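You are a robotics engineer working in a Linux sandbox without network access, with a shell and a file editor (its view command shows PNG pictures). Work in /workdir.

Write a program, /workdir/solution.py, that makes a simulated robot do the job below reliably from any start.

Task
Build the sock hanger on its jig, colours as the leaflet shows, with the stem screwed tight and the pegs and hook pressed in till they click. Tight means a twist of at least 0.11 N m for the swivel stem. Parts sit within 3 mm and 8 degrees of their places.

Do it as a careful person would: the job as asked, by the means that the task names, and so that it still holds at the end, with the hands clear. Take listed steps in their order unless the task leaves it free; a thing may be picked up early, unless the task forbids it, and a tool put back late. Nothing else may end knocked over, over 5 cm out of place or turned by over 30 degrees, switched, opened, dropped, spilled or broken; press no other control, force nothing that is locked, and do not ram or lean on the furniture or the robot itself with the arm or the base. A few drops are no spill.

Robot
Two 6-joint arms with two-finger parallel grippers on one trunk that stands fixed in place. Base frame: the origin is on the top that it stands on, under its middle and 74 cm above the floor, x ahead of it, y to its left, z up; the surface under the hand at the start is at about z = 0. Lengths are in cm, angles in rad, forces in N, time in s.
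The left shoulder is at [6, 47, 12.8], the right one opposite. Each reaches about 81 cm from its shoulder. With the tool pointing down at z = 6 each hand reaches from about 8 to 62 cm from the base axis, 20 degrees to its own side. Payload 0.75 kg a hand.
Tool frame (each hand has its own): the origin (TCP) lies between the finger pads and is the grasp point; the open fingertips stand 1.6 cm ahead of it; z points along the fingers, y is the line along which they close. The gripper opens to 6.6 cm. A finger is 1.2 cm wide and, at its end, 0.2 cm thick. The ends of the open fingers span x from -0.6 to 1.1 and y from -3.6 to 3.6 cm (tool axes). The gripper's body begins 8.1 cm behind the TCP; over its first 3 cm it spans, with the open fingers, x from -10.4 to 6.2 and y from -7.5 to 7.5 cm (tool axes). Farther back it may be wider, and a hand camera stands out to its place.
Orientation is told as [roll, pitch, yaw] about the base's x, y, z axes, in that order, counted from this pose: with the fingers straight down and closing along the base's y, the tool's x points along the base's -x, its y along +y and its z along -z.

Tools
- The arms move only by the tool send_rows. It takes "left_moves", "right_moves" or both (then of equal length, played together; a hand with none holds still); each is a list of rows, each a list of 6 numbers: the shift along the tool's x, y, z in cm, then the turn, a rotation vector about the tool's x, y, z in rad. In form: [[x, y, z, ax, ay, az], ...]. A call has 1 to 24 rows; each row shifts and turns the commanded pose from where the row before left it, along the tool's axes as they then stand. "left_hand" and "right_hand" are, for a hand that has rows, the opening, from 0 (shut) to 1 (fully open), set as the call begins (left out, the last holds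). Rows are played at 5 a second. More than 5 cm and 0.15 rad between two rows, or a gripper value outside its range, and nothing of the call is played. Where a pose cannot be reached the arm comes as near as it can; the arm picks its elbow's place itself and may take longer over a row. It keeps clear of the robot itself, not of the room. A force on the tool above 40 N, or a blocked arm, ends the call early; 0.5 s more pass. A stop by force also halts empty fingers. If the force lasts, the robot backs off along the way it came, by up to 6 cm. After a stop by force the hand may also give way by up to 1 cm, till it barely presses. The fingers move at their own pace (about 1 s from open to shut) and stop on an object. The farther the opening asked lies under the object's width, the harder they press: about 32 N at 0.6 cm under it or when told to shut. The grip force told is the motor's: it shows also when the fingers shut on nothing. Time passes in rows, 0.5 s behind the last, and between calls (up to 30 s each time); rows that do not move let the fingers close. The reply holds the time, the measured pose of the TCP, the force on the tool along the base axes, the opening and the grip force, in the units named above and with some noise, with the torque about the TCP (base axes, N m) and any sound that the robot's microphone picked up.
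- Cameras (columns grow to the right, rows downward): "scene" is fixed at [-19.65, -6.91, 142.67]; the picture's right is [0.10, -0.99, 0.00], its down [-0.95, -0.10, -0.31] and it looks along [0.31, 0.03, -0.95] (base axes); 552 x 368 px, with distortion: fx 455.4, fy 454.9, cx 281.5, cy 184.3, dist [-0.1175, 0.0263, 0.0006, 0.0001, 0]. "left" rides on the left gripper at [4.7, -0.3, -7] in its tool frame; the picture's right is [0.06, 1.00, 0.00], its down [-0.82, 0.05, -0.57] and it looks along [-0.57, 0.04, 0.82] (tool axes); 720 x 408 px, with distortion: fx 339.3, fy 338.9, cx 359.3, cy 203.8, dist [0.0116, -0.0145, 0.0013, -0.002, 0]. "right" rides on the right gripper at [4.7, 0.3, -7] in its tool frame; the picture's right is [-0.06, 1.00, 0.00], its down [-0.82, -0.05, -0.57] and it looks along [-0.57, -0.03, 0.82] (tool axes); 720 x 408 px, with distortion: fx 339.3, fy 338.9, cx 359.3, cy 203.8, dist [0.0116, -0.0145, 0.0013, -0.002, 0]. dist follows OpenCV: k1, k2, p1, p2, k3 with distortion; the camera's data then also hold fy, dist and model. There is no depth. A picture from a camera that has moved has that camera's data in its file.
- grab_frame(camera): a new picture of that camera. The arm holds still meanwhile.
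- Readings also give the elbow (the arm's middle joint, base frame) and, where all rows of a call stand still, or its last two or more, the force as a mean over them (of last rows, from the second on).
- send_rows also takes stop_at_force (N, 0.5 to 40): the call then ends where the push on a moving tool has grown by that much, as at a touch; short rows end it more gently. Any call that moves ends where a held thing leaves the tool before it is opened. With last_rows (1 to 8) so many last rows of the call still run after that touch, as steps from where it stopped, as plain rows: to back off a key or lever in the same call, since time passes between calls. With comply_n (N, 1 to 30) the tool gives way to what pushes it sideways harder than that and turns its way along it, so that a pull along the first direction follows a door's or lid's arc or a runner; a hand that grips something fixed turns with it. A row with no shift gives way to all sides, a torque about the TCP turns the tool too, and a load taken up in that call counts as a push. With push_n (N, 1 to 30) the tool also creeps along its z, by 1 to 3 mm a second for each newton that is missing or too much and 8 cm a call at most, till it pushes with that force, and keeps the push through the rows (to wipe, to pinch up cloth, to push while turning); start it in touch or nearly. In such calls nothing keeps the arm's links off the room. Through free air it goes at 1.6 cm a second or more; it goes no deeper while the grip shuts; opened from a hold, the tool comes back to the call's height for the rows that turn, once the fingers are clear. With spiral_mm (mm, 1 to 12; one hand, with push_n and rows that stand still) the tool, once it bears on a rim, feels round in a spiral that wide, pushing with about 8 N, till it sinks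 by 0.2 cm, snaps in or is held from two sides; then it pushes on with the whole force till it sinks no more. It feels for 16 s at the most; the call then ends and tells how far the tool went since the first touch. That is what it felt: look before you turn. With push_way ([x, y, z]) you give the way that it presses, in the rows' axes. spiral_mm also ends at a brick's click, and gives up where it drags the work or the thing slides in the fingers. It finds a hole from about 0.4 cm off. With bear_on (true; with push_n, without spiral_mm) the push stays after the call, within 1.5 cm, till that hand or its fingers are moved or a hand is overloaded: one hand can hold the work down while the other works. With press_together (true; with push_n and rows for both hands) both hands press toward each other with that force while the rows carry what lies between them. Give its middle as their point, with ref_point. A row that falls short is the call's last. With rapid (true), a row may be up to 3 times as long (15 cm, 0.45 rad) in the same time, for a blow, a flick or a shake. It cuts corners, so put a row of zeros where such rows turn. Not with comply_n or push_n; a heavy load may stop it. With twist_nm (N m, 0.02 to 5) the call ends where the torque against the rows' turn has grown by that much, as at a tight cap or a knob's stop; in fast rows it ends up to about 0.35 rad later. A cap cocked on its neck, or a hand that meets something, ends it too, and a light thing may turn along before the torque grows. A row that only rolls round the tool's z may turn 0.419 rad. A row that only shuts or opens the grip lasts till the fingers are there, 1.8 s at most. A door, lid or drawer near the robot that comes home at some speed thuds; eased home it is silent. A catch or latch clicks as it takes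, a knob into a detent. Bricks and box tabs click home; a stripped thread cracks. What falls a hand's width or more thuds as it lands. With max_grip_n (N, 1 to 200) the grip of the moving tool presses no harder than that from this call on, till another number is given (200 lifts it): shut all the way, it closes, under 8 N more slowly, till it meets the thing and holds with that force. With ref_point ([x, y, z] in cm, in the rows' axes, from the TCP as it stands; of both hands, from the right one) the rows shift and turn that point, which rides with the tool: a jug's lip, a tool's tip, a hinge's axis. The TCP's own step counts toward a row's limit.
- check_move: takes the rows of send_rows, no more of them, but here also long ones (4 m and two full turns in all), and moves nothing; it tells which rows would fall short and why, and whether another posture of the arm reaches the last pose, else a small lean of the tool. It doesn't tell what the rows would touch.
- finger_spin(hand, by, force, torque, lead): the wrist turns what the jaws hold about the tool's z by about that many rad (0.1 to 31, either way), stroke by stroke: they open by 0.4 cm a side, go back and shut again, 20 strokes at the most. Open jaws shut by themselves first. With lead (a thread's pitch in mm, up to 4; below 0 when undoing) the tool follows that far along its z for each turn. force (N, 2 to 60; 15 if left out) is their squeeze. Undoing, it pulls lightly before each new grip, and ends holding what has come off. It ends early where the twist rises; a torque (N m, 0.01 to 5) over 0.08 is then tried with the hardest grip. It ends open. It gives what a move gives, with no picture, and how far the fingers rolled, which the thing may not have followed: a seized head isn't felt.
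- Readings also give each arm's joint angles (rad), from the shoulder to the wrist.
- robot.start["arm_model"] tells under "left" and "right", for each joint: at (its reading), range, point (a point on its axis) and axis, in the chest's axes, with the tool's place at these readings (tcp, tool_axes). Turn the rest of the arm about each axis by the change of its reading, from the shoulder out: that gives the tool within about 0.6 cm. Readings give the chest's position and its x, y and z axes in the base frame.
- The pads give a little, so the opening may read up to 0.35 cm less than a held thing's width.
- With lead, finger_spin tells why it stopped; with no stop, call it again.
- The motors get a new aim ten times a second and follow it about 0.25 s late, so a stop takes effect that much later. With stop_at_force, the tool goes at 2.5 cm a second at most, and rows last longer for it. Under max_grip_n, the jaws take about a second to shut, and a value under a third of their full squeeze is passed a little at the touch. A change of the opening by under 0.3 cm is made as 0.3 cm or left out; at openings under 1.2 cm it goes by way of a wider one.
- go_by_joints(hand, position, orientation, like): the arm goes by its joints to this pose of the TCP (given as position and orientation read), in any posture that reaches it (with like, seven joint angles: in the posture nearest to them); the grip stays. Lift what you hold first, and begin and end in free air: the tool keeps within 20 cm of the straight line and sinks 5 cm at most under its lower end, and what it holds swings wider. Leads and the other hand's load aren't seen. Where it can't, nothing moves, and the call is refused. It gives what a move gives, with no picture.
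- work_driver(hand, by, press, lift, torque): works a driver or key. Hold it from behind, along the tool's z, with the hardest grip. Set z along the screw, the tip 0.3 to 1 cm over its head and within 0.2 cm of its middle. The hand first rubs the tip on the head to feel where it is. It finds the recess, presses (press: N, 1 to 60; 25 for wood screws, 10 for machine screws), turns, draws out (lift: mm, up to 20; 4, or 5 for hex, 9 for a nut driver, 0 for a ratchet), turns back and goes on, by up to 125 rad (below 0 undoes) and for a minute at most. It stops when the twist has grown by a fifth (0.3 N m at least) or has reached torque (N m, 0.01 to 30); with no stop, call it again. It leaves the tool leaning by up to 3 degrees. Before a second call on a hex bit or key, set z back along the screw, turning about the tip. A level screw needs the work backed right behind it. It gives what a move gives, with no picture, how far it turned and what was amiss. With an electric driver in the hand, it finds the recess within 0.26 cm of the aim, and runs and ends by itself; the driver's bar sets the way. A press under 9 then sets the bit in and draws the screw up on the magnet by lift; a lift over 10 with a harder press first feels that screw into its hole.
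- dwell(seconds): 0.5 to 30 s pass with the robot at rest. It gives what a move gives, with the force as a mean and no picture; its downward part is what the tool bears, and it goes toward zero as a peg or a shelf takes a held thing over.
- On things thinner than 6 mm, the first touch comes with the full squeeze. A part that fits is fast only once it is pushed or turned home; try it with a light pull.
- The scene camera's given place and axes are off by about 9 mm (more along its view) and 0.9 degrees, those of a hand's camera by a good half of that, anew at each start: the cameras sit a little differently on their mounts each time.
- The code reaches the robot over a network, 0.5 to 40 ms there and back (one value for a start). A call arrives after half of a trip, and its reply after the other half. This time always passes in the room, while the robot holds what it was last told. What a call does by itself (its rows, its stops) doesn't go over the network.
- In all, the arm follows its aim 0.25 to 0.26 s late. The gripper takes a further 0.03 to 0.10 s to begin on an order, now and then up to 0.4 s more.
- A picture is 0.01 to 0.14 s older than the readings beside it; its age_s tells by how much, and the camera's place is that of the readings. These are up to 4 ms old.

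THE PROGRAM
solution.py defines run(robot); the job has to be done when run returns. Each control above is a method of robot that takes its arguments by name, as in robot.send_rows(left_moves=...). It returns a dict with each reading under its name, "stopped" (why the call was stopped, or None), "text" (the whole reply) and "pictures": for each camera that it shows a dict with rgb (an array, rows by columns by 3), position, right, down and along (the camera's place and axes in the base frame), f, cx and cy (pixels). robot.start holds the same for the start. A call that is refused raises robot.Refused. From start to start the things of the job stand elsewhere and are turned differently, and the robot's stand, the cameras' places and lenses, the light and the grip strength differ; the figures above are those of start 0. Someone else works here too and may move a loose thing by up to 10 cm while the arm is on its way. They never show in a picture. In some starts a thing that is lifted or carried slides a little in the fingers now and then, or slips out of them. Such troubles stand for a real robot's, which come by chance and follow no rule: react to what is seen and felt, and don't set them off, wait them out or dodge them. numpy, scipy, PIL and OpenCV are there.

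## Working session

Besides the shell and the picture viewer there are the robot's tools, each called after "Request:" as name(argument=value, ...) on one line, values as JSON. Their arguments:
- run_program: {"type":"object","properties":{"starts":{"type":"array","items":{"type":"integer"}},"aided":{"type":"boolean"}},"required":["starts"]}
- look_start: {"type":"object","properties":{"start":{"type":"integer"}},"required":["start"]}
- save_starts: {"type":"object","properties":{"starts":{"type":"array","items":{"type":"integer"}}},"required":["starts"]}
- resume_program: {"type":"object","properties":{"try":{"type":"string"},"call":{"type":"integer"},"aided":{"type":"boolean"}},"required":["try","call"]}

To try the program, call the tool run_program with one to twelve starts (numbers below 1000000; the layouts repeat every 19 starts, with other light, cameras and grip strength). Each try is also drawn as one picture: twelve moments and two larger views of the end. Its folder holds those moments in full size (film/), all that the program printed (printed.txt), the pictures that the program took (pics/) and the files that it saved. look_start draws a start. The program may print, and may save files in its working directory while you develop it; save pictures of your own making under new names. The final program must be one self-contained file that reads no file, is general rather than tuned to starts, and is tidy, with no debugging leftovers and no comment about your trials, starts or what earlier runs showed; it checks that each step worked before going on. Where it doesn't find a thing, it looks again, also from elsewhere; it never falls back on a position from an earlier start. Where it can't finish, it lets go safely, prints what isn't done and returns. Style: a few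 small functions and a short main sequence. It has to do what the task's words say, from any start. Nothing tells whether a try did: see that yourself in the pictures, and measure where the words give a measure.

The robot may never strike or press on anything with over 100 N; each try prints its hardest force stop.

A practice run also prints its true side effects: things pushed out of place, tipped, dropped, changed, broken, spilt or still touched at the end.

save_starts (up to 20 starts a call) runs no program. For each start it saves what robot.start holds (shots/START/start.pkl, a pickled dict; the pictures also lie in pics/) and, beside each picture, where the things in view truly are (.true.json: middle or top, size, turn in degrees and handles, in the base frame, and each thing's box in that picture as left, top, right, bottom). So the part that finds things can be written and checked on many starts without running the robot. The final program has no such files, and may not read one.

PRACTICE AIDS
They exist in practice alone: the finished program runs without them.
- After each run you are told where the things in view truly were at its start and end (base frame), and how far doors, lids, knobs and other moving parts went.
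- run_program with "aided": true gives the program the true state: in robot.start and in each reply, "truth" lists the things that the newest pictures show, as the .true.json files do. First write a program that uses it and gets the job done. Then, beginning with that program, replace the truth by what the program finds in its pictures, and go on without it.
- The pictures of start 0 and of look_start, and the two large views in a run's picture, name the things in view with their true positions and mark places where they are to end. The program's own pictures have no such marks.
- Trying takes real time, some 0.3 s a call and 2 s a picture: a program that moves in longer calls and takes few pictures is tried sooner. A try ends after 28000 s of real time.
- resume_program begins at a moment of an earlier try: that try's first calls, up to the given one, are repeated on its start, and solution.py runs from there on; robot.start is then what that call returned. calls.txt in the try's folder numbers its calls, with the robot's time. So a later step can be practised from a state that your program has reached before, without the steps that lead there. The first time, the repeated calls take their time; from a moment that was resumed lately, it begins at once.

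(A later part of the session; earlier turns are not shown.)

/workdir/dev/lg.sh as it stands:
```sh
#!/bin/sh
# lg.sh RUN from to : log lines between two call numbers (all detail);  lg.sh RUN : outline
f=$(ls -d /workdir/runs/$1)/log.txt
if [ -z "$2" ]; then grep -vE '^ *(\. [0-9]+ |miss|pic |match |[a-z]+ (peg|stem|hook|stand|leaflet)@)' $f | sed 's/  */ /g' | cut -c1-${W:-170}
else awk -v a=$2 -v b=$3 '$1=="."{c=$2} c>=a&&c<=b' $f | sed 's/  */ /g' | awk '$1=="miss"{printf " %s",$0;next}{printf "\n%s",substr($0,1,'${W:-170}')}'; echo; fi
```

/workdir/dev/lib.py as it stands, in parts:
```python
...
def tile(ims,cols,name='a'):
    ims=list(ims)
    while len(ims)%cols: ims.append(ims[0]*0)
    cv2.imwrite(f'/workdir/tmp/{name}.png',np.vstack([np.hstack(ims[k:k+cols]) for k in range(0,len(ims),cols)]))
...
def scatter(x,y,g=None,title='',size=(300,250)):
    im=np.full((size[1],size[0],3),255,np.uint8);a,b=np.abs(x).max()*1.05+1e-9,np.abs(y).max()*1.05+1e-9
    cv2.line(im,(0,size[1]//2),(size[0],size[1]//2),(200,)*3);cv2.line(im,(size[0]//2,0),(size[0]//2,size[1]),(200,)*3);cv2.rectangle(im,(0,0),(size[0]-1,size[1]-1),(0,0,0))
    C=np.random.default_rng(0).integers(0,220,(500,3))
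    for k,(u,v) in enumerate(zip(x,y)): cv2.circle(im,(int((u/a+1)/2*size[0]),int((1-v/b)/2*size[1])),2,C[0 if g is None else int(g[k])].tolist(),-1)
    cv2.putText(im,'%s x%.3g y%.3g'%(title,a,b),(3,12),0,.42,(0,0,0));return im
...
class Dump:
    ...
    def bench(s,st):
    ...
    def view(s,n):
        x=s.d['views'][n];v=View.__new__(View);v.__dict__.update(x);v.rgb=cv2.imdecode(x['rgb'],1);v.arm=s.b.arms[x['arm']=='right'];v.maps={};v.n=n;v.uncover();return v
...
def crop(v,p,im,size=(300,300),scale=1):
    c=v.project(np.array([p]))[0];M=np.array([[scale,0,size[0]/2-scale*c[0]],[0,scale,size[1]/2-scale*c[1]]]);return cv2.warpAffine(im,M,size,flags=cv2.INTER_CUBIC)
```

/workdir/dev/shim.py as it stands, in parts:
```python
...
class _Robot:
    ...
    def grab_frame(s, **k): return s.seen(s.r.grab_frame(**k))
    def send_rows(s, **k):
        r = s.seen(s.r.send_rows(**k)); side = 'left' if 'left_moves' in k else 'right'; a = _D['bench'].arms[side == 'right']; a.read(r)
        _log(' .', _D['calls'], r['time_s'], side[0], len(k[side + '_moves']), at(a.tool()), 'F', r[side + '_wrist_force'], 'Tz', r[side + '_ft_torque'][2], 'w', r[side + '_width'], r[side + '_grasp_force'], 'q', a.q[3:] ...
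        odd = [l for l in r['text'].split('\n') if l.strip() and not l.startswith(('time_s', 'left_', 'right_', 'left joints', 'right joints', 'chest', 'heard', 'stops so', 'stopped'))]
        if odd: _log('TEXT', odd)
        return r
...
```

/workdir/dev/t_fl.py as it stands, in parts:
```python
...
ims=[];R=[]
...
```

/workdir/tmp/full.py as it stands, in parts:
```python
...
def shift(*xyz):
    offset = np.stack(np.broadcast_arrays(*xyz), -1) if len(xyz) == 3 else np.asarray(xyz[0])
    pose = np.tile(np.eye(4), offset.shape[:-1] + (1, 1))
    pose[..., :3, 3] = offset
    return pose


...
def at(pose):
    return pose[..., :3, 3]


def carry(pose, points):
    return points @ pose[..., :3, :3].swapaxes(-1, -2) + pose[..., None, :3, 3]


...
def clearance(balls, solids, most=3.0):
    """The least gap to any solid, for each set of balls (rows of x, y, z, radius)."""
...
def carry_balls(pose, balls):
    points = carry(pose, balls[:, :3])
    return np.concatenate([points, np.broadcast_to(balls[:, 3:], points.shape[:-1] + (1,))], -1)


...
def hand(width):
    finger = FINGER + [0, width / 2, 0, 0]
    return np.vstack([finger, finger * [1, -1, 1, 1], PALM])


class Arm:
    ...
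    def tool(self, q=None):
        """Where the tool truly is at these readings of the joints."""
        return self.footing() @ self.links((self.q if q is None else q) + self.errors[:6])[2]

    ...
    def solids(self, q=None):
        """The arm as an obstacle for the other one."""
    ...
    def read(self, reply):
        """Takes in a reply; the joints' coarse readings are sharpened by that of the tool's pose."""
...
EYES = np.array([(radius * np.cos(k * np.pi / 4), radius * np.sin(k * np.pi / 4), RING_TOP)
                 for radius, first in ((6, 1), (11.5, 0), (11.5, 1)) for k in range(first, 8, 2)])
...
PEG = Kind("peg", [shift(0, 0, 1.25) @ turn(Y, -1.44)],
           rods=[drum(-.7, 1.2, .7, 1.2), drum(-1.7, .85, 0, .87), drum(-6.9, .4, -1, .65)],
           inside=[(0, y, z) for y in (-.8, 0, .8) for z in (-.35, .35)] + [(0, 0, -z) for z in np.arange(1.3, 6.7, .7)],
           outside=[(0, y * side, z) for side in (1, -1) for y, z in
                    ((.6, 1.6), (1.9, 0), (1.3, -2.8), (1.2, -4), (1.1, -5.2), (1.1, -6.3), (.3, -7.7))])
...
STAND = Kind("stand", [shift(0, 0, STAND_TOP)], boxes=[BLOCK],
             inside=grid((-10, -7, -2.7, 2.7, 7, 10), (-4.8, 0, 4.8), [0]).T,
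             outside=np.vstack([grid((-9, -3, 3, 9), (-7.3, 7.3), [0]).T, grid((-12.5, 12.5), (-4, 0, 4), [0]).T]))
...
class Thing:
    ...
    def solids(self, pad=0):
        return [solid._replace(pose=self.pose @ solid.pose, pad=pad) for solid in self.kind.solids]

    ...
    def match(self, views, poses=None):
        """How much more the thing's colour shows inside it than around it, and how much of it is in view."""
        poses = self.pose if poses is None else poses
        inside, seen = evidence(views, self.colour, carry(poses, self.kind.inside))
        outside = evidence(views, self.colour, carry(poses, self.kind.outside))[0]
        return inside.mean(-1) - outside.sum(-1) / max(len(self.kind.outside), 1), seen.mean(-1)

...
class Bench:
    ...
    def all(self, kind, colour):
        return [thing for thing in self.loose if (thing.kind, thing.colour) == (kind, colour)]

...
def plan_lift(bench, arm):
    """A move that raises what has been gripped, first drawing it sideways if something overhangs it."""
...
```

View /workdir/tmp/a.png

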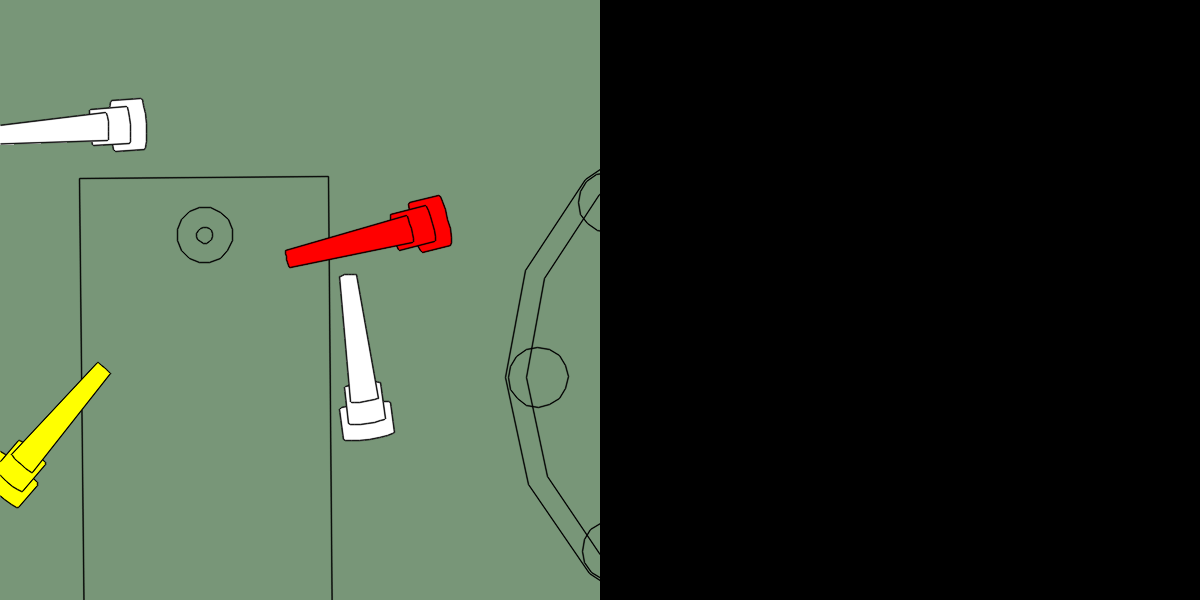

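```bash
cd /workdir && export OMP_NUM_THREADS=1; cat > tmp/p.py <<'E'
exec(open('/workdir/dev/lib.py').read())
D_=Dump('042_start74');b=D_.bench(25);a=b.arms[0];m=plan_lift(b,a)
st=[s for t in b.all(STAND,'wood') for s in t.solids()]
for P in m.poses:
    tip=carry_balls(P@a.hold,np.array([[0,0,-6.9,.4]]));print(tip[0,:3],'tip gap %.2f balls %.2f hand %.2f'%(clearance(tip,st),clearance(carry_balls(P@a.hold,PEG.balls),st),clearance(carry_balls(P,hand(a.width)),st)))
print(PEG.balls)
E
python tmp/p.py; W=190 sh dev/lg.sh 042_start66 246 296
```

```text
[41.93 28.52  0.35] tip gap -0.45 balls -0.38 hand 2.49
[41.54 28.02  1.34] tip gap 0.54 balls 0.61 hand 2.56
[41.05 27.3   2.32] tip gap 1.52 balls 1.60 hand 2.85
[40.71 26.68  3.31] tip gap 2.29 balls 2.23 hand 3.00
[40.75 26.52  4.79] tip gap 0.81 balls 0.94 hand 3.00
[40.78 26.36  6.28] tip gap -0.13 balls 0.55 hand 3.00
[40.82 26.2   7.76] tip gap 0.16 balls 0.80 hand 3.00
[40.88 25.94 10.23] tip gap 2.51 balls 2.83 hand 3.00
[[ 0.    0.   -0.23  1.2 ]
 [ 0.    0.    0.23  1.2 ]
 [ 0.    0.   -1.13  0.86]
 [ 0.    0.   -0.57  0.86]
 [ 0.    0.   -6.06  0.44]
 [ 0.    0.   -5.21  0.47]
 [ 0.    0.   -4.37  0.51]
 [ 0.    0.   -3.53  0.54]
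 [ 0.    0.   -2.69  0.58]
 [ 0.    0.   -1.84  0.61]]

 . 246 438.4 r 2 [ 18.32 -24.07 11.91] F [0.5, 2.6, -0.8] Tz 0.04 w 3.3 0.1 q [-0.31 1.08 -1.81] 
 > take Move(right room 0.80 score 0.97 w3.3 to [ 20.52 -24.06 2.12] z[ 0.22 -0.01 -0.98] q[ 1.28 -0.28 2.27 -0.31 1.09 -1.8 ] red peg@[ 20.91 -24.07 1.29][-0.99 0.02 0.13]) call 246 ev 63
 . 247 440.6 r 7 [ 19.15 -24.15 8.45] F [0.1, 0.3, 1.5] Tz -0.01 w 3.3 0.1 q [-0.33 0.94 -1.79]   miss [ 0.03 -0.14 -0.02]
 . 248 442.4 r 6 [ 19.65 -24. 6.06] F [-1.2, 0.5, 1.3] Tz 0.02 w 3.3 0.0 q [-0.35 0.86 -1.77]   miss [-0.01 0.02 0.03]
 . 249 443.9 r 5 [ 20.14 -24.06 4.11] F [0.0, -0.1, 1.2] Tz -0.02 w 3.3 0.2 q [-0.36 0.78 -1.77]   miss [ 0.05 -0.01 0.04]
 . 250 445.4 r 5 [ 20.5 -24. 2.03] F [0.1, 0.8, 2.0] Tz -0.04 w 3.3 0.2 q [-0.39 0.69 -1.74]   miss [-0.02 0.06 -0.09]
 . 251 446.5 r 2 [ 20.49 -24.03 1.99] F [-0.3, 1.2, 4.4] Tz -0.05 w 2.24 32.9 q [-0.39 0.69 -1.74] 
 > plan_lift right call 251 ev 64
 < plan_lift Move(right room 0.80 score 0.80 w2.24 to [ 20.49 -24.03 11.99] z[ 0.22 -0.01 -0.98] q[ 1.2 -0.04 2.42 -0.39 0.69 -1.74] None) [ 0. 0. 10.] cpu 0.1
 . 252 448.4 r 5 [ 20.43 -24.03 3.92] F [0.3, 0.8, -4.1] Tz 0.0 w 2.24 32.7 q [-0.35 0.76 -1.8 ]   miss [-0.06 -0. -0.07]
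 . 253 450.2 r 6 [ 20.48 -24.07 6.44] F [0.0, -0.1, -3.7] Tz 0.03 w 2.24 32.5 q [-0.34 0.87 -1.82]   miss [-0.01 -0.05 -0.05]
 . 254 451.7 r 5 [ 20.46 -24.03 11.88] F [0.8, 0.5, -1.8] Tz 0.0 w 2.24 33.0 q [-0.3 1.07 -1.88]   miss [-0.04 -0.01 -0.11]
 < fetch right cpu 1.6
 > set_in right red peg(4.2,-4.2) call 254 ev 65
 > come_near right red peg(4.2,-4.2) call 254 ev 66
 . 255 456.7 r 22 [ 40.35 -16.35 22.02] F [-3.1, -1.7, 0.2] Tz 0.07 w 2.24 32.8 q [ 1.31 1.06 -1.94] 
 . 256 461.0 l 18 [30.74 -7.34 22.15] F [-3.7, 6.9, -3.1] Tz -0.1 w 6.59 0.1 q [-0.02 1.43 1.29] 
 pic 59 left call 257 [24.52 -6.07 27.83]
 . 258 464.9 r 14 [ 40.24 -10.15 17.12] F [-2.9, -1.7, 0.8] Tz 0.08 w 2.24 33.1 q [ 1.44 0.92 -2.05]   miss [-0.08 0.16 -0.08]
 < come_near view59 cpu 0.3
 > watch right view59 call 258 ev 67
 pic 60 left call 259 [24.53 -6.1 27.86]
 < watch red peg@[40.25 -9.51 16.62][ 0. -0.01 1. ] hold [0.24 0. 0.78] [-0.93 0. -0.36] TRUE-EST [ 0.05 -0.01 -0.02] tilt 1/0 cpu 0.2
 . 260 466.1 r 2 [ 40.29 -10.12 17.19] F [-1.0, -0.7, -0.9] Tz 0.05 w 2.24 33.1 q [ 1.44 0.92 -2.04]   miss [-0.03 0.06 -0.01]
 . 261 467.9 r 5 [ 40.39 -10.11 16.03] F [0.1, 0.0, 1.1] Tz 0.07 w 2.24 33.1 q [ 1.46 0.92 -2.09]   miss [0.07 0.07 0.07]
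 . 262 469.4 r 5 [ 40.4 -10.11 14.75] F [-1.2, 0.5, 1.4] Tz 0.03 w 2.24 32.6 q [ 1.48 0.92 -2.13]   miss [0.08 0.07 0.05]
 > watch right view59 [arr] call 262 ev 68
 pic 61 left call 263 [24.54 -6.13 27.87]
 < watch red peg@[40.41 -9.52 14.19][ 0. -0.02 1. ] hold [0.32 0. 0.75] [-0.93 0. -0.37] TRUE-EST [ 0.08 -0.03 0.11] tilt 1/1 cpu 0.1
 . 264 471.1 r 5 [ 40.41 -10.14 13.27] F [0.2, 0.4, 1.7] Tz 0.04 w 2.24 33.4 q [ 1.52 0.91 -2.19]   miss [0.09 0.04 0.06]
 > leave right red peg(4.2,-4.2) call 264 ev 69
 . 265 472.2 r 2 [ 40.25 -10.14 12.92] F [-1.8, -1.3, 1.0] Tz -0.05 w 3.33 0.0 q [ 1.52 0.92 -2.19] 
 . 266 473.8 r 5 [ 40.51 -13.87 17.2 ] F [3.2, 2.0, -1.0] Tz -0.05 w 3.33 0.1 q [ 1.38 1. -2.06]   miss [ 0.01 0.01 -0.15]
 > press_peg red peg(4.2,-4.2) call 266 ev 70
 . 267 478.1 l 19 [34.51 43.07 35.43] F [2.2, 0.0, 2.8] Tz -0.04 w 6.59 0.0 q [0. 1.7 0.01] 
 . 268 483.5 r 24 [39.94 -9.59 17.84] F [-3.5, -4.8, -2.2] Tz -0.06 w 0.9 0.1 q [-0.07 1.64 -2.29] 
 . 269 484.2 r 1 [39.97 -9.62 17.85] F [-3.6, -4.6, -1.8] Tz -0.05 w 0.9 0.2 q [-0.07 1.64 -2.29] 
 . 270 485.7 r 5 [40.05 -9.48 15.62] F [4.4, 6.0, 0.8] Tz -0.04 w 0.9 0.0 q [-0.07 1.56 -2.31]   miss [-0.08 0.05 -0.19]
 . 271 486.8 r 3 [40.11 -9.41 15.92] F [-1.1, -1.2, -1.8] Tz 0.04 w 0.9 0.1 q [-0.07 1.57 -2.31]   miss [-0.03 0.13 0.11]
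 . 272 487.9 r 3 [40.11 -9.45 15.62] F [4.2, 4.7, 1.4] Tz 0.03 w 0.9 0.0 q [-0.07 1.56 -2.31]   miss [-0.02 0.09 -0.19]
 . 273 489.0 r 3 [40.04 -9.54 15.83] F [-2.3, 0.1, -1.5] Tz 0.02 w 0.9 0.1 q [-0.07 1.57 -2.31]   miss [-0.09 -0. 0.02]
 > press right arr call 273 ev 71
 . 274 492.6 r 15 [40.19 -9.62 11.39] F [1.1, 0.2, 2.1] Tz 0.04 w 0.9 0.0 q [-0.07 1.42 -2.31] 
 . 275 493.5 r 2 [40.16 -9.67 10.88] F [0.3, 0.1, 2.5] Tz -0.02 w 0.9 0.2 q [-0.08 1.42 -2.31] 
 . 276 494.6 r 3 [40.2 -9.68 10.92] F [-1.6, -1.1, -0.2] Tz -0.02 w 0.9 0.1 q [-0.08 1.42 -2.31] 
 . 277 495.9 r 4 [40.37 -9.5 11.39] F [0.2, -0.4, -2.2] Tz 0.0 w 0.9 0.1 q [-0.08 1.43 -2.31]   miss [0.23 0.04 0.01]
 . 278 497.0 r 3 [40.29 -9.47 11.37] F [4.3, 4.9, -0.2] Tz 0.01 w 0.9 0.0 q [-0.07 1.42 -2.31]   miss [ 0.16 0.06 -0.01]
 . 279 498.1 r 3 [40.2 -9.61 11.24] F [5.5, 4.9, 0.5] Tz 0.0 w 0.9 0.1 q [-0.07 1.42 -2.31]   miss [ 0.06 -0.08 -0.14]
 . 280 499.2 r 3 [40.15 -9.65 11.28] F [-0.4, -2.2, -1.8] Tz 0.02 w 0.9 0.1 q [-0.07 1.42 -2.31]   miss [ 0.02 -0.12 -0.1 ]
 . 281 500.4 r 3 [40.17 -9.62 11.39] F [-0.6, -2.4, -2.2] Tz 0.04 w 0.9 0.1 q [-0.07 1.42 -2.31]   miss [ 0.03 -0.08 0.01]
 . 282 501.1 r 1 [40.12 -9.62 11.4 ] F [-1.9, -1.7, -0.2] Tz -0.03 w 0.9 0.2 q [-0.07 1.42 -2.31] 
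 . 283 502.0 r 2 [40.03 -9.72 11.04] F [0.6, -0.2, 1.7] Tz -0.03 w 0.9 0.0 q [-0.07 1.42 -2.31] 
 . 284 502.9 r 2 [ 40.09 -10.01 10.54] F [1.7, -0.7, 3.3] Tz -0.03 w 0.86 0.0 q [-0.08 1.42 -2.31] 
 . 285 504.0 r 3 [ 40.09 -10.02 10.55] F [-0.7, -0.2, 0.7] Tz 0.02 w 0.9 0.1 q [-0.08 1.42 -2.31] 
 . 286 505.7 r 6 [39.99 -9.65 18.03] F [-1.2, -2.9, -2.4] Tz -0.03 w 0.9 0.1 q [-0.07 1.63 -2.31]   miss [-0.14 -0.11 0.02]
!! mount Trouble('the red peg did not click')
> clear_hands call 286 ev 72
 . 287 go_by_joints
 . 288 511.8 r 24 [ 35.56 -40.22 34.48] F [3.3, 1.3, 3.6] Tz 0.02 w 0.9 0.2 q [-0.01 1.7 -0.27] 
 . 289 513.1 r 4 [ 33.06 -42.93 35.29] F [2.3, 0.2, 2.1] Tz 0.02 w 0.9 0.2 q [ 0. 1.71 -0. ] 
 . 290 go_by_joints
> mount red peg(4.2,-4.2) call 290 ev 73
 > inspect red peg(4.2,-4.2) call 290 ev 74
 . 291 517.7 l 16 [35.37 -1.8 13.8 ] F [-3.0, 4.1, -0.9] Tz -0.01 w 6.59 0.1 q [ 0.21 0.89 -0.11] 
 pic 62 left call 292 [31.5 4.86 17.43]
 . 293 521.7 l 17 [34.8 42.93 35.48] F [2.0, 0.2, 2.1] Tz -0.05 w 6.59 0.1 q [ 0. 1.7 -0.01] 
 . 294 525.1 r 14 [ 39.1 -18.25 14.42] F [-0.1, -0.3, 1.3] Tz 0.07 w 6.59 0.1 q [ 0.82 1.43 -0.69] 
 pic 63 right call 295 [ 38.47 -26.26 17.92]
 match red peg 0.26 seen 1.00
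 < inspect EMPTY cpu 0.6
 > survey call 295 ev 75
 . 296 528.8 r 14 [ 33. -42.96 34.46] F [0.1, 0.3, -1.5] Tz 0.06 w 6.59 0.2 q [ 0.02 1.71 -0.02] 
```

```bash
cd /workdir && export OMP_NUM_THREADS=1; cat > tmp/p.py <<'E'
exec(open('/workdir/dev/lib.py').read())
D_=Dump('042_start66');b=D_.bench(74);p=at(b.ring@shift(4.24,-4.24,10));ims=[]
for n in (60,61,62,63):
    v=D_.view(n);ims.append(crop(v,p,v.rgb[...,::-1].copy(),(400,500),norm(at(v.pose)-p)/339*30))
    print([(t['centre'],t['tilt'],t['yaw']) for t in v.truth if t['name'].endswith('peg') and norm(np.array(t['centre'])-p)<5],[(t['centre'],t['tilt'],t['yaw']) for t in v.truth if t['name'].endswith('ring')])
tile(ims,4)
E
python tmp/p.py
```

```text
[([40.2, -9.2, 13.5], 1, -92.0)] [([36.0, -5.0, 8.9], 0, -90.0)]
[([40.4, -9.2, 11.2], 1, -92.0)] [([36.0, -5.0, 8.9], 0, -90.0)]
[([39.2, -9.2, 9.3], 36, -90.0)] [([35.9, -5.0, 8.9], 0, -90.0)]
[([39.2, -9.2, 9.3], 36, -90.0)] [([35.9, -5.0, 8.9], 0, -90.0)]
```

View /workdir/tmp/a.png

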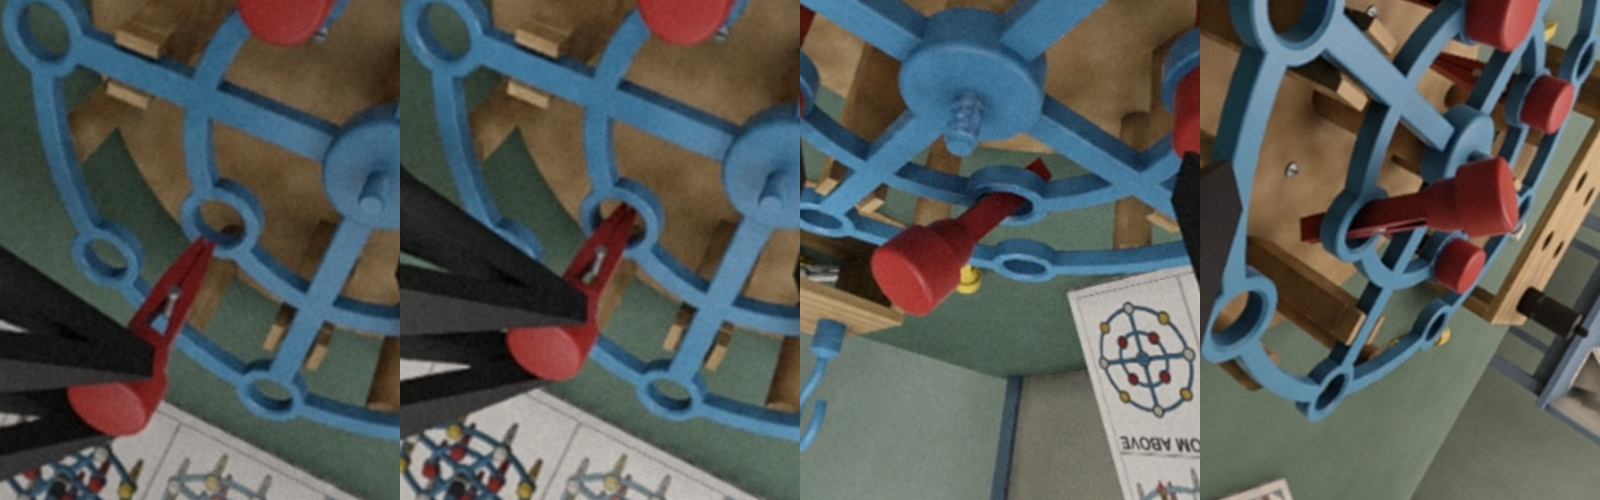

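```bash
cd /workdir && export OMP_NUM_THREADS=1; cat > dev/t_rel.py <<'E'
exec(open('/workdir/dev/lib.py').read())
R=[]
for run in sys.argv[1:]:
    D_=Dump(run)
    for e,E_ in enumerate(D_.ev):
        if E_['name']!='leave' or 'peg' not in E_['args'][2] or D_.ev[e-1]['name']!='watch': continue
        b=D_.bench(e);b0=D_.bench(e-1);k=E_['args'][1]=='right';a,a0=b.arms[k],b0.arms[k];x,y=eval(E_['args'][2].split('peg')[1]);eye=EYES[np.argmin(norm(EYES[:,:2]-[x,y],axis=1))]
        v=D_.d['views'][E_['view']-1];P0=a0.tool()@a.hold;P=a.tool()@a.hold;mid0=at(P0@shift(0,0,-3.1));T=[carry(D_.W,np.array([t['centre']]))[0] for t in v['truth'] if t['name'].endswith('peg')]
        if not T: continue
        t=min(T,key=lambda t:norm(t-mid0));err=t-mid0
        if norm(err)>1.5: continue
        c=at(b.ring@shift(*eye));est=at(P@shift(0,0,-3.1))-c
        R.append((norm((est+err)[:2]),norm(est[:2]),P[2,3]+err[2],np.degrees(np.arccos(P[2,2])),run,E_['call'],E_['args'][2]))
A=np.array([r[:4] for r in R]);print(len(R),np.percentile(A,[5,25,50,75,95,99],axis=0))
for key in (0,2):
  for r in sorted(R,key=lambda r:-r[key])[:14]: print('%.2f %.2f z%.2f tilt %.1f'%r[:4],*r[4:])
  print()
print([r for r in R if r[4]=='042_start66'])
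E
python dev/t_rel.py $(ls runs | grep "^0\(34\|40\|42\)")
```

```text
325 [[ 0.04  0.03 12.37  0.28]
 [ 0.09  0.07 12.65  0.93]
 [ 0.14  0.11 12.77  1.41]
 [ 0.19  0.15 12.94  2.  ]
 [ 0.29  0.24 13.42  3.16]
 [ 0.35  0.34 13.48  5.5 ]]
0.45 0.44 z12.88 tilt 6.4 040_start49 491 white peg(0.0,11.5)
0.35 0.15 z12.95 tilt 1.1 040_start31 865 yellow peg(8.1,8.1)
0.35 0.41 z12.93 tilt 4.9 042_start60 824 yellow peg(8.1,-8.1)
0.35 0.22 z13.36 tilt 1.9 040_start46 232 red peg(-4.2,-4.2)
0.35 0.24 z13.42 tilt 1.9 042_start60 323 red peg(4.2,-4.2)
0.34 0.02 z12.36 tilt 1.4 042_start74 295 red peg(4.2,-4.2)
0.33 0.24 z12.78 tilt 2.1 042_start60 371 white peg(11.5,0.0)
0.33 0.12 z12.72 tilt 2.1 042_start65 229 red peg(-4.2,-4.2)
0.31 0.24 z13.47 tilt 1.9 034_start27 236 red peg(-4.2,-4.2)
0.31 0.19 z13.39 tilt 1.9 040_start37 128 red peg(4.2,4.2)
0.30 0.24 z13.46 tilt 0.8 034_start28 159 red peg(-4.2,4.2)
0.30 0.21 z12.99 tilt 1.9 040_start37 450 white peg(-0.0,-11.5)
0.30 0.05 z12.24 tilt 1.1 040_start36 258 red peg(4.2,-4.2)
0.30 0.15 z12.70 tilt 1.0 042_start69 507 white peg(11.5,0.0)

0.15 0.20 z13.55 tilt 1.6 034_start22 940 yellow peg(8.1,-8.1)
0.06 0.18 z13.50 tilt 2.3 040_start33 618 yellow peg(-8.1,8.1)
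0.26 0.16 z13.49 tilt 2.0 034_start22 249 red peg(-4.2,-4.2)
0.19 0.26 z13.48 tilt 2.2 040_start31 489 red peg(4.2,-4.2)
0.16 0.16 z13.48 tilt 1.7 040_start32 572 red peg(4.2,-4.2)
0.19 0.24 z13.47 tilt 1.2 042_start61 771 yellow peg(-8.1,8.1)
0.31 0.24 z13.47 tilt 1.9 034_start27 236 red peg(-4.2,-4.2)
0.24 0.28 z13.47 tilt 2.8 042_start63 200 red peg(4.2,4.2)
0.30 0.24 z13.46 tilt 0.8 034_start28 159 red peg(-4.2,4.2)
0.10 0.14 z13.45 tilt 0.9 034_start19 263 red peg(-4.2,-4.2)
0.26 0.22 z13.45 tilt 2.1 034_start19 325 red peg(4.2,-4.2)
0.25 0.20 z13.44 tilt 2.5 042_start61 182 red peg(4.2,4.2)
0.21 0.20 z13.44 tilt 1.9 040_start34 189 red peg(4.2,4.2)
0.16 0.14 z13.44 tilt 0.4 040_start46 435 white peg(-0.0,-11.5)

[(np.float64(0.28560631557810273), np.float64(0.14260296328405772), np.float64(12.635106149355861), np.float64(1.3617735024246909), '042_start66', 120, 'red peg(4.2,4.2)'), (np.float64(0.2264880644142356), np.float64(0.18507562283228773), np.float64(12.860493423885114), np.float64(0.5447579567457566), '042_start66', 159, 'red peg(-4.2,4.2)'), (np.float64(0.18088522821175623), np.float64(0.09655968919014642), np.float64(12.723100747917595), np.float64(1.6856997262545201), '042_start66', 212, 'red peg(-4.2,-4.2)'), (np.float64(0.18317874985407892), np.float64(0.11019849809385172), np.float64(12.817073032533257), np.float64(1.0875223936234373), '042_start66', 264, 'red peg(4.2,-4.2)')]
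```

```bash
cd /workdir && cat > tmp/p.py <<'E'
import re,glob,numpy as np
np.set_printoptions(precision=2,suppress=True,linewidth=200)
R=[]
for f in sorted(glob.glob('/workdir/runs/04[02]*/log.txt')+glob.glob('/workdir/runs/034*/log.txt')):
    L=open(f).read().split('\n');calls=[]
    def P(l):
        m=re.match(r' *\. (\d+) [\d.]+ [lr] \d+ \[(.*?)\] F \[(.*?)\]',l);return m and (int(m[1]),np.array(m[2].split(),float),np.array(m[3].split(','),float))
    for i,l in enumerate(L):
        if '> leave' in l and 'peg' in l:
            j=i
            while '< watch' not in L[j]: j-=1
            seq=[P(x) for x in L[j:i] if P(x)];pre=[P(x) for x in L[j-12:j] if P(x)][-1];aft=next(P(x) for x in L[i:] if P(x))
            k=i
            while '> press ' not in L[k] and '> mount' not in L[k]: k+=1
            pr=[P(x) for x in L[k:k+4] if P(x)]
            if seq: R.append((f.split('/')[3],seq[-1][0],len(seq),seq[-1][2][2],seq[-1][1][2]-pre[1][2],*(aft[1]-seq[-1][1]),aft[2][2]-seq[-1][2][2],pr[0][2][2] if pr else 0))
A=np.array([r[2:] for r in R]);print('nsteps Fz dz jumpxyz dF pressF');print(np.percentile(A,[1,5,25,50,75,95,99],axis=0))
for r in R:
    if r[0]=='042_start66': print(r[:2],np.array(r[2:]))
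print(np.histogram(A[:,1],np.arange(-2,16,1))[0]);print(np.histogram(A[:,5],np.arange(-1.2,.3,.1))[0])
E
python tmp/p.py; W=150 sh dev/lg.sh 042_start66 117 130
```

```text
nsteps Fz dz jumpxyz dF pressF
[[  1.    -0.73  -1.81  -0.31  -0.25  -1.74 -11.3    5.17]
 [  1.     0.8   -1.67  -0.19  -0.18  -1.43  -9.5    7.5 ]
 [  1.     1.6   -1.54  -0.08  -0.03  -0.59  -5.1    9.4 ]
 [  1.     2.4   -1.42  -0.02   0.    -0.16  -1.4   11.1 ]
 [  3.     6.17  -1.26   0.     0.05  -0.05  -0.4   12.57]
 [  4.    10.65  -0.77   0.06   0.19   0.     0.7   14.3 ]
 [  5.    11.97  -0.68   0.1    0.29   0.04   1.1   16.15]]
('042_start66', 120) [ 1.    0.7  -1.57 -0.12 -0.03 -0.31 -0.6  12.6 ]
('042_start66', 159) [ 3.    7.1  -1.35 -0.09  0.19 -0.8  -5.7   9.3 ]
('042_start66', 212) [ 1.    1.2  -1.47 -0.05 -0.01 -0.12  0.5  13.4 ]
('042_start66', 264) [ 1.    1.7  -1.48 -0.16  0.   -0.35 -0.7   2.1 ]
[  3   3  20 101  56  15  18  24  24  17  12  10  11   8   2   1   1]
[  2   9   9  11   6   7  11  12  20  20  59 109  11   1]

 . 117 199.2 r 4 [40.34 -1.72 16.25] F [0.5, 0.3, 1.4] Tz 0.02 w 2.24 32.8 q [ 1.04 0.54 -1.44]   miss [-0.01 0.05 0.16]
 . 118 200.7 r 5 [40.44 -1.81 14.88] F [0.1, -0.5, 2.2] Tz 0.04 w 2.24 32.8 q [ 1.08 0.52 -1.5 ]   miss [ 0.1 -0.04 0.03]
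 > watch right view45 [arr] call 118 ev 14
 pic 47 left call 119 [23.14 10.2 31.69]
 < watch red peg@[40.57 -1.14 14.16][-0.01 -0.02 1. ] hold [ 0.21 -0. 0.97] [-0.82 -0. -0.58] TRUE-EST [ 0.14 -0.03 0.04] tilt 1/1 cpu 0.2
 . 120 202.2 r 4 [40.45 -1.84 13.31] F [0.3, 0.7, 0.7] Tz 0.07 w 2.24 33.0 q [ 1.15 0.5 -1.58]   miss [ 0.11 -0.07 -0.03]
 > leave right red peg(4.2,4.2) call 120 ev 15
 . 121 203.3 r 2 [40.33 -1.87 13. ] F [-0.6, -0.9, 0.1] Tz 0.07 w 3.33 0.0 q [ 1.15 0.5 -1.58] 
 . 122 205.1 r 6 [39.91 -5.05 18.2 ] F [3.1, 2.5, -1.5] Tz -0.04 w 3.33 0.1 q [ 0.98 0.61 -1.42]   miss [-0.08 0.06 -0.05]
 > press_peg red peg(4.2,4.2) call 122 ev 16
 . 123 208.4 l 14 [34.68 43.21 35.32] F [3.0, -2.4, 2.6] Tz 0.06 w 6.59 0.1 q [-0. 1.7 -0. ] 
 . 124 212.0 r 15 [40.16 -0.74 17.87] F [-4.5, -6.8, -2.1] Tz 0.08 w 0.86 0.0 q [-0.13 1.34 -1.4 ] 
 . 125 213.5 r 5 [40.53 -0.74 16.24] F [1.1, 2.6, 1.5] Tz -0.07 w 0.86 0.2 q [-0.13 1.28 -1.4 ]   miss [0.11 0.1 0.44]
 . 126 214.8 r 4 [40.47 -0.85 15.91] F [1.3, 2.6, 1.2] Tz -0.02 w 0.86 0.0 q [-0.13 1.28 -1.4 ]   miss [ 0.06 -0. 0.11]
 > press right arr call 126 ev 17
 . 127 218.3 r 15 [40.49 -0.92 12.01] F [1.5, 0.3, 12.6] Tz 0.06 w 0.86 0.1 q [-0.13 1.15 -1.4 ] 
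 . 128 219.3 r 2 [40.49 -0.93 11.98] F [0.0, 0.3, 15.9] Tz 0.01 w 0.83 0.2 q [-0.13 1.14 -1.4 ] 
 . 129 220.2 r 2 [40.32 -1.03 11.56] F [0.4, 3.4, 15.1] Tz 0.05 w 0.8 0.0 q [-0.13 1.14 -1.39] HEARD snap 
 . 130 221.3 r 3 [40.3 -1.02 11.61] F [-1.0, -0.4, 0.9] Tz 0.0 w 0.86 0.2 q [-0.13 1.14 -1.39] 
```

```bash
cd /workdir && export OMP_NUM_THREADS=1; cat > tmp/p2.py <<'E'
exec(open('tmp/p.py').read().split("A=np.array")[0]);FZ={(r[0],r[1]):r for r in R}
exec(open('/workdir/dev/lib.py').read());import os
R=[]
for run in [r for r in sorted(os.listdir('runs')) if r[:3] in ('034','040','042')]:
    D_=Dump(run)
    for e,E_ in enumerate(D_.ev):
        if E_['name']!='leave' or 'peg' not in E_['args'][2] or D_.ev[e-1]['name']!='watch' or (run,E_['call']) not in FZ: continue
        b=D_.bench(e);b0=D_.bench(e-1);k=E_['args'][1]=='right';a,a0=b.arms[k],b0.arms[k];x,y=eval(E_['args'][2].split('peg')[1]);n=np.argmin(norm(EYES[:,:2]-[x,y],axis=1));eye=EYES[n]
        v=D_.d['views'][E_['view']-1];P0=a0.tool()@a.hold;P=a.tool()@a.hold;mid0=at(P0@shift(0,0,-3.1));T=[t for t in v['truth'] if t['name'].endswith('peg')]
        if not T: continue
        t=min(T,key=lambda t:norm(carry(D_.W,np.array([t['centre']]))[0]-mid0));err=carry(D_.W,np.array([t['centre']]))[0]-mid0
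        if norm(err)>1.5: continue
        c=at(b.ring@shift(*eye));est=at(P@shift(0,0,-3.1))-c;f=FZ[run,E_['call']]
        R.append((f[3],norm((est+err)[:2]),t['tilt'],t['yaw'],n,P[2,3]+err[2],int(run.split('start')[1]),f[7],run=='042_start66' and E_['call']==264))
A=np.array(R,float);pickle.dump(A,open('tmp/rel.pkl','wb'));j=lambda k,s:A[:,k]+np.random.uniform(-s,s,len(A))
tile([scatter(x,A[:,0],A[:,8]*3,t,(400,330)) for x,t in ((A[:,1],'lateral'),(j(2,.3),'tilt'),(A[:,3],'yaw'),(j(4,.3)-5.5,'seat'),(A[:,5]-12.8,'z'),(j(6,.2)-46,'start'))],3)
E
python tmp/p2.py
```

```text
(no output)
```

View /workdir/tmp/a.png

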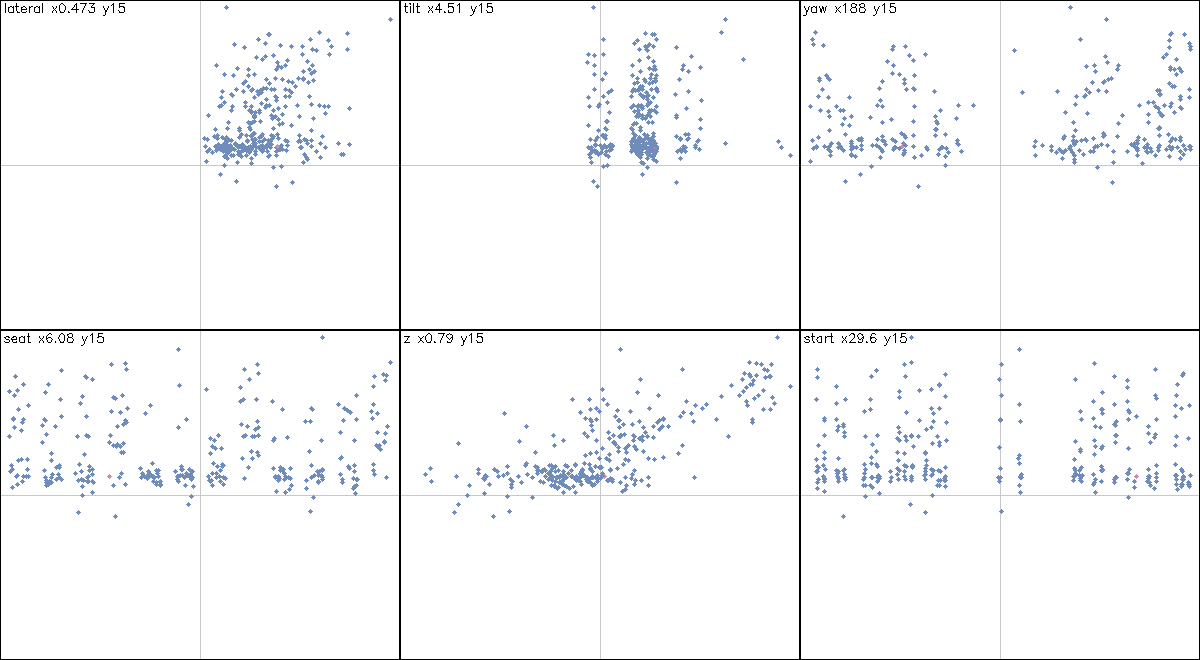

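```bash
cd /workdir && sed -n 258,270p runs/042_start66/calls.txt | cut -c1-220; cp solution.py tmp/sol_042.py; cat > solution.py <<'E'
import numpy as np
def run(robot):
    def see(tag, r=None):
        p = robot.grab_frame(camera='left')
        t = [(t['centre'], t['tilt'], t['yaw']) for t in p['truth'] if t['name'].endswith('peg') and np.hypot(t['centre'][0] - 40.2, t['centre'][1] + 9.2) < 4]
        print(tag, t, r and (r['right_position'], r['right_wrist_force'], r['right_width']))
    see('held')
    see('opened', robot.send_rows(right_moves=[[0] * 6] * 2, right_hand=.5))
    see('later', robot.dwell(seconds=1))
    see('wider', robot.send_rows(right_moves=[[0] * 6] * 2, right_hand=.8))
    see('back', robot.send_rows(right_moves=[[0, 0, -1, 0, 0, 0]] * 4))
E
```

```text
258 464.9 s send_rows
259 464.9 s grab_frame
260 466.1 s send_rows
261 467.9 s send_rows
262 469.4 s send_rows
263 469.5 s grab_frame
264 471.1 s send_rows
265 472.2 s send_rows
266 473.8 s send_rows
267 478.1 s send_rows
268 483.5 s send_rows
269 484.2 s send_rows
270 485.7 s send_rows
```

Request:
resume_program(try="042_start66", call=264, aided=true)

```text
start 66: the program ran to its end; ended at 476 s after 9 calls; force stops 0; side effects: none; picture: runs/043_start66/film.png
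truly, at the start (base frame, cm): hanging peg middle [35.9, 33.3, 0.9], turned 34.0 degrees; hanging peg middle [24.9, -44.9, 0.8], turned -49.0 degrees; hanging peg middle [38.0, 16.6, 1.0], turned 69.0 degrees; hanging peg middle [44.1, -46.2, 0.8], turned 41.0 degrees; hanging peg middle [39.6, -44.3, 0.8], turned -23.0 degrees; hanging peg middle [49.5, 22.6, 0.8], turned -72.0 degrees; hanging peg middle [50.8, -30.5, 0.8], turned 125.0 degrees; hanging peg middle [23.3, 13.2, 0.8], turned 123.0 degrees; hanging peg middle [20.7, 32.5, 0.8], turned 2.0 degrees; hanging peg middle [29.9, -46.6, 0.8], turned -34.0 degrees; hanging peg middle [42.0, 12.3, 0.8], turned -160.0 degrees; hanging peg middle [18.9, -34.1, 0.8], turned -36.0 degrees; swivel stem middle [41.3, 23.4, 10.5], turned -89.0 degrees; swivel hook middle [43.7, -36.4, 12.1], turned -95.0 degrees; peg stand middle [35.4, -35.7, 4.3], turned -95.0 degrees; hanger ring middle [36.0, -5.0, 8.9], turned -90.0 degrees
truly, at the end (base frame, cm): hanging peg middle [35.9, 33.3, 0.9], turned 34.0 degrees; hanging peg middle [24.9, -44.9, 0.8], turned -49.0 degrees; hanging peg middle [38.0, 16.6, 1.0], turned 69.0 degrees; hanging peg middle [44.1, -46.2, 0.8], turned 41.0 degrees; hanging peg middle [49.5, 22.6, 0.8], turned -72.0 degrees; hanging peg middle [50.8, -30.5, 0.8], turned 125.0 degrees; hanging peg middle [23.3, 13.2, 0.8], turned 123.0 degrees; hanging peg middle [31.9, -9.2, 6.0], turned 87.0 degrees; hanging peg middle [39.6, -9.2, 9.5], turned -91.0 degrees; hanging peg middle [31.8, -0.7, 6.0], turned 170.0 degrees; hanging peg middle [40.4, -0.8, 6.1], turned -107.0 degrees; swivel stem middle [41.3, 23.4, 10.5], turned -89.0 degrees; swivel hook middle [43.7, -36.4, 12.1], turned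 -95.0 degrees; hanger ring middle [36.0, -5.0, 8.9], turned -90.0 degrees; peg stand middle [35.4, -35.7, 4.3], turned -95.0 degrees; leaflet middle [71.3, -9.2, 13.3], turned -92.0 degrees
held [([40.4, -9.2, 9.7], 1, -92.0)] None
opened [([40.2, -9.2, 9.7], 8, -92.0)] ([38.86, -9.36, 11.49], [-1.8, -0.5, 0.3], 3.33)
later [([40.2, -9.2, 9.7], 8, -92.0)] ([38.86, -9.36, 11.48], [-1.6, -0.9, 1.0], 3.33)
wider [([39.9, -9.2, 9.6], 18, -92.0)] ([38.97, -9.37, 11.41], [-1.4, 0.1, 0.9], 5.25)
back [([39.6, -9.2, 9.5], 28, -91.0)] ([39.0, -12.81, 12.55], [3.6, 1.3, -1.4], 5.25)
```

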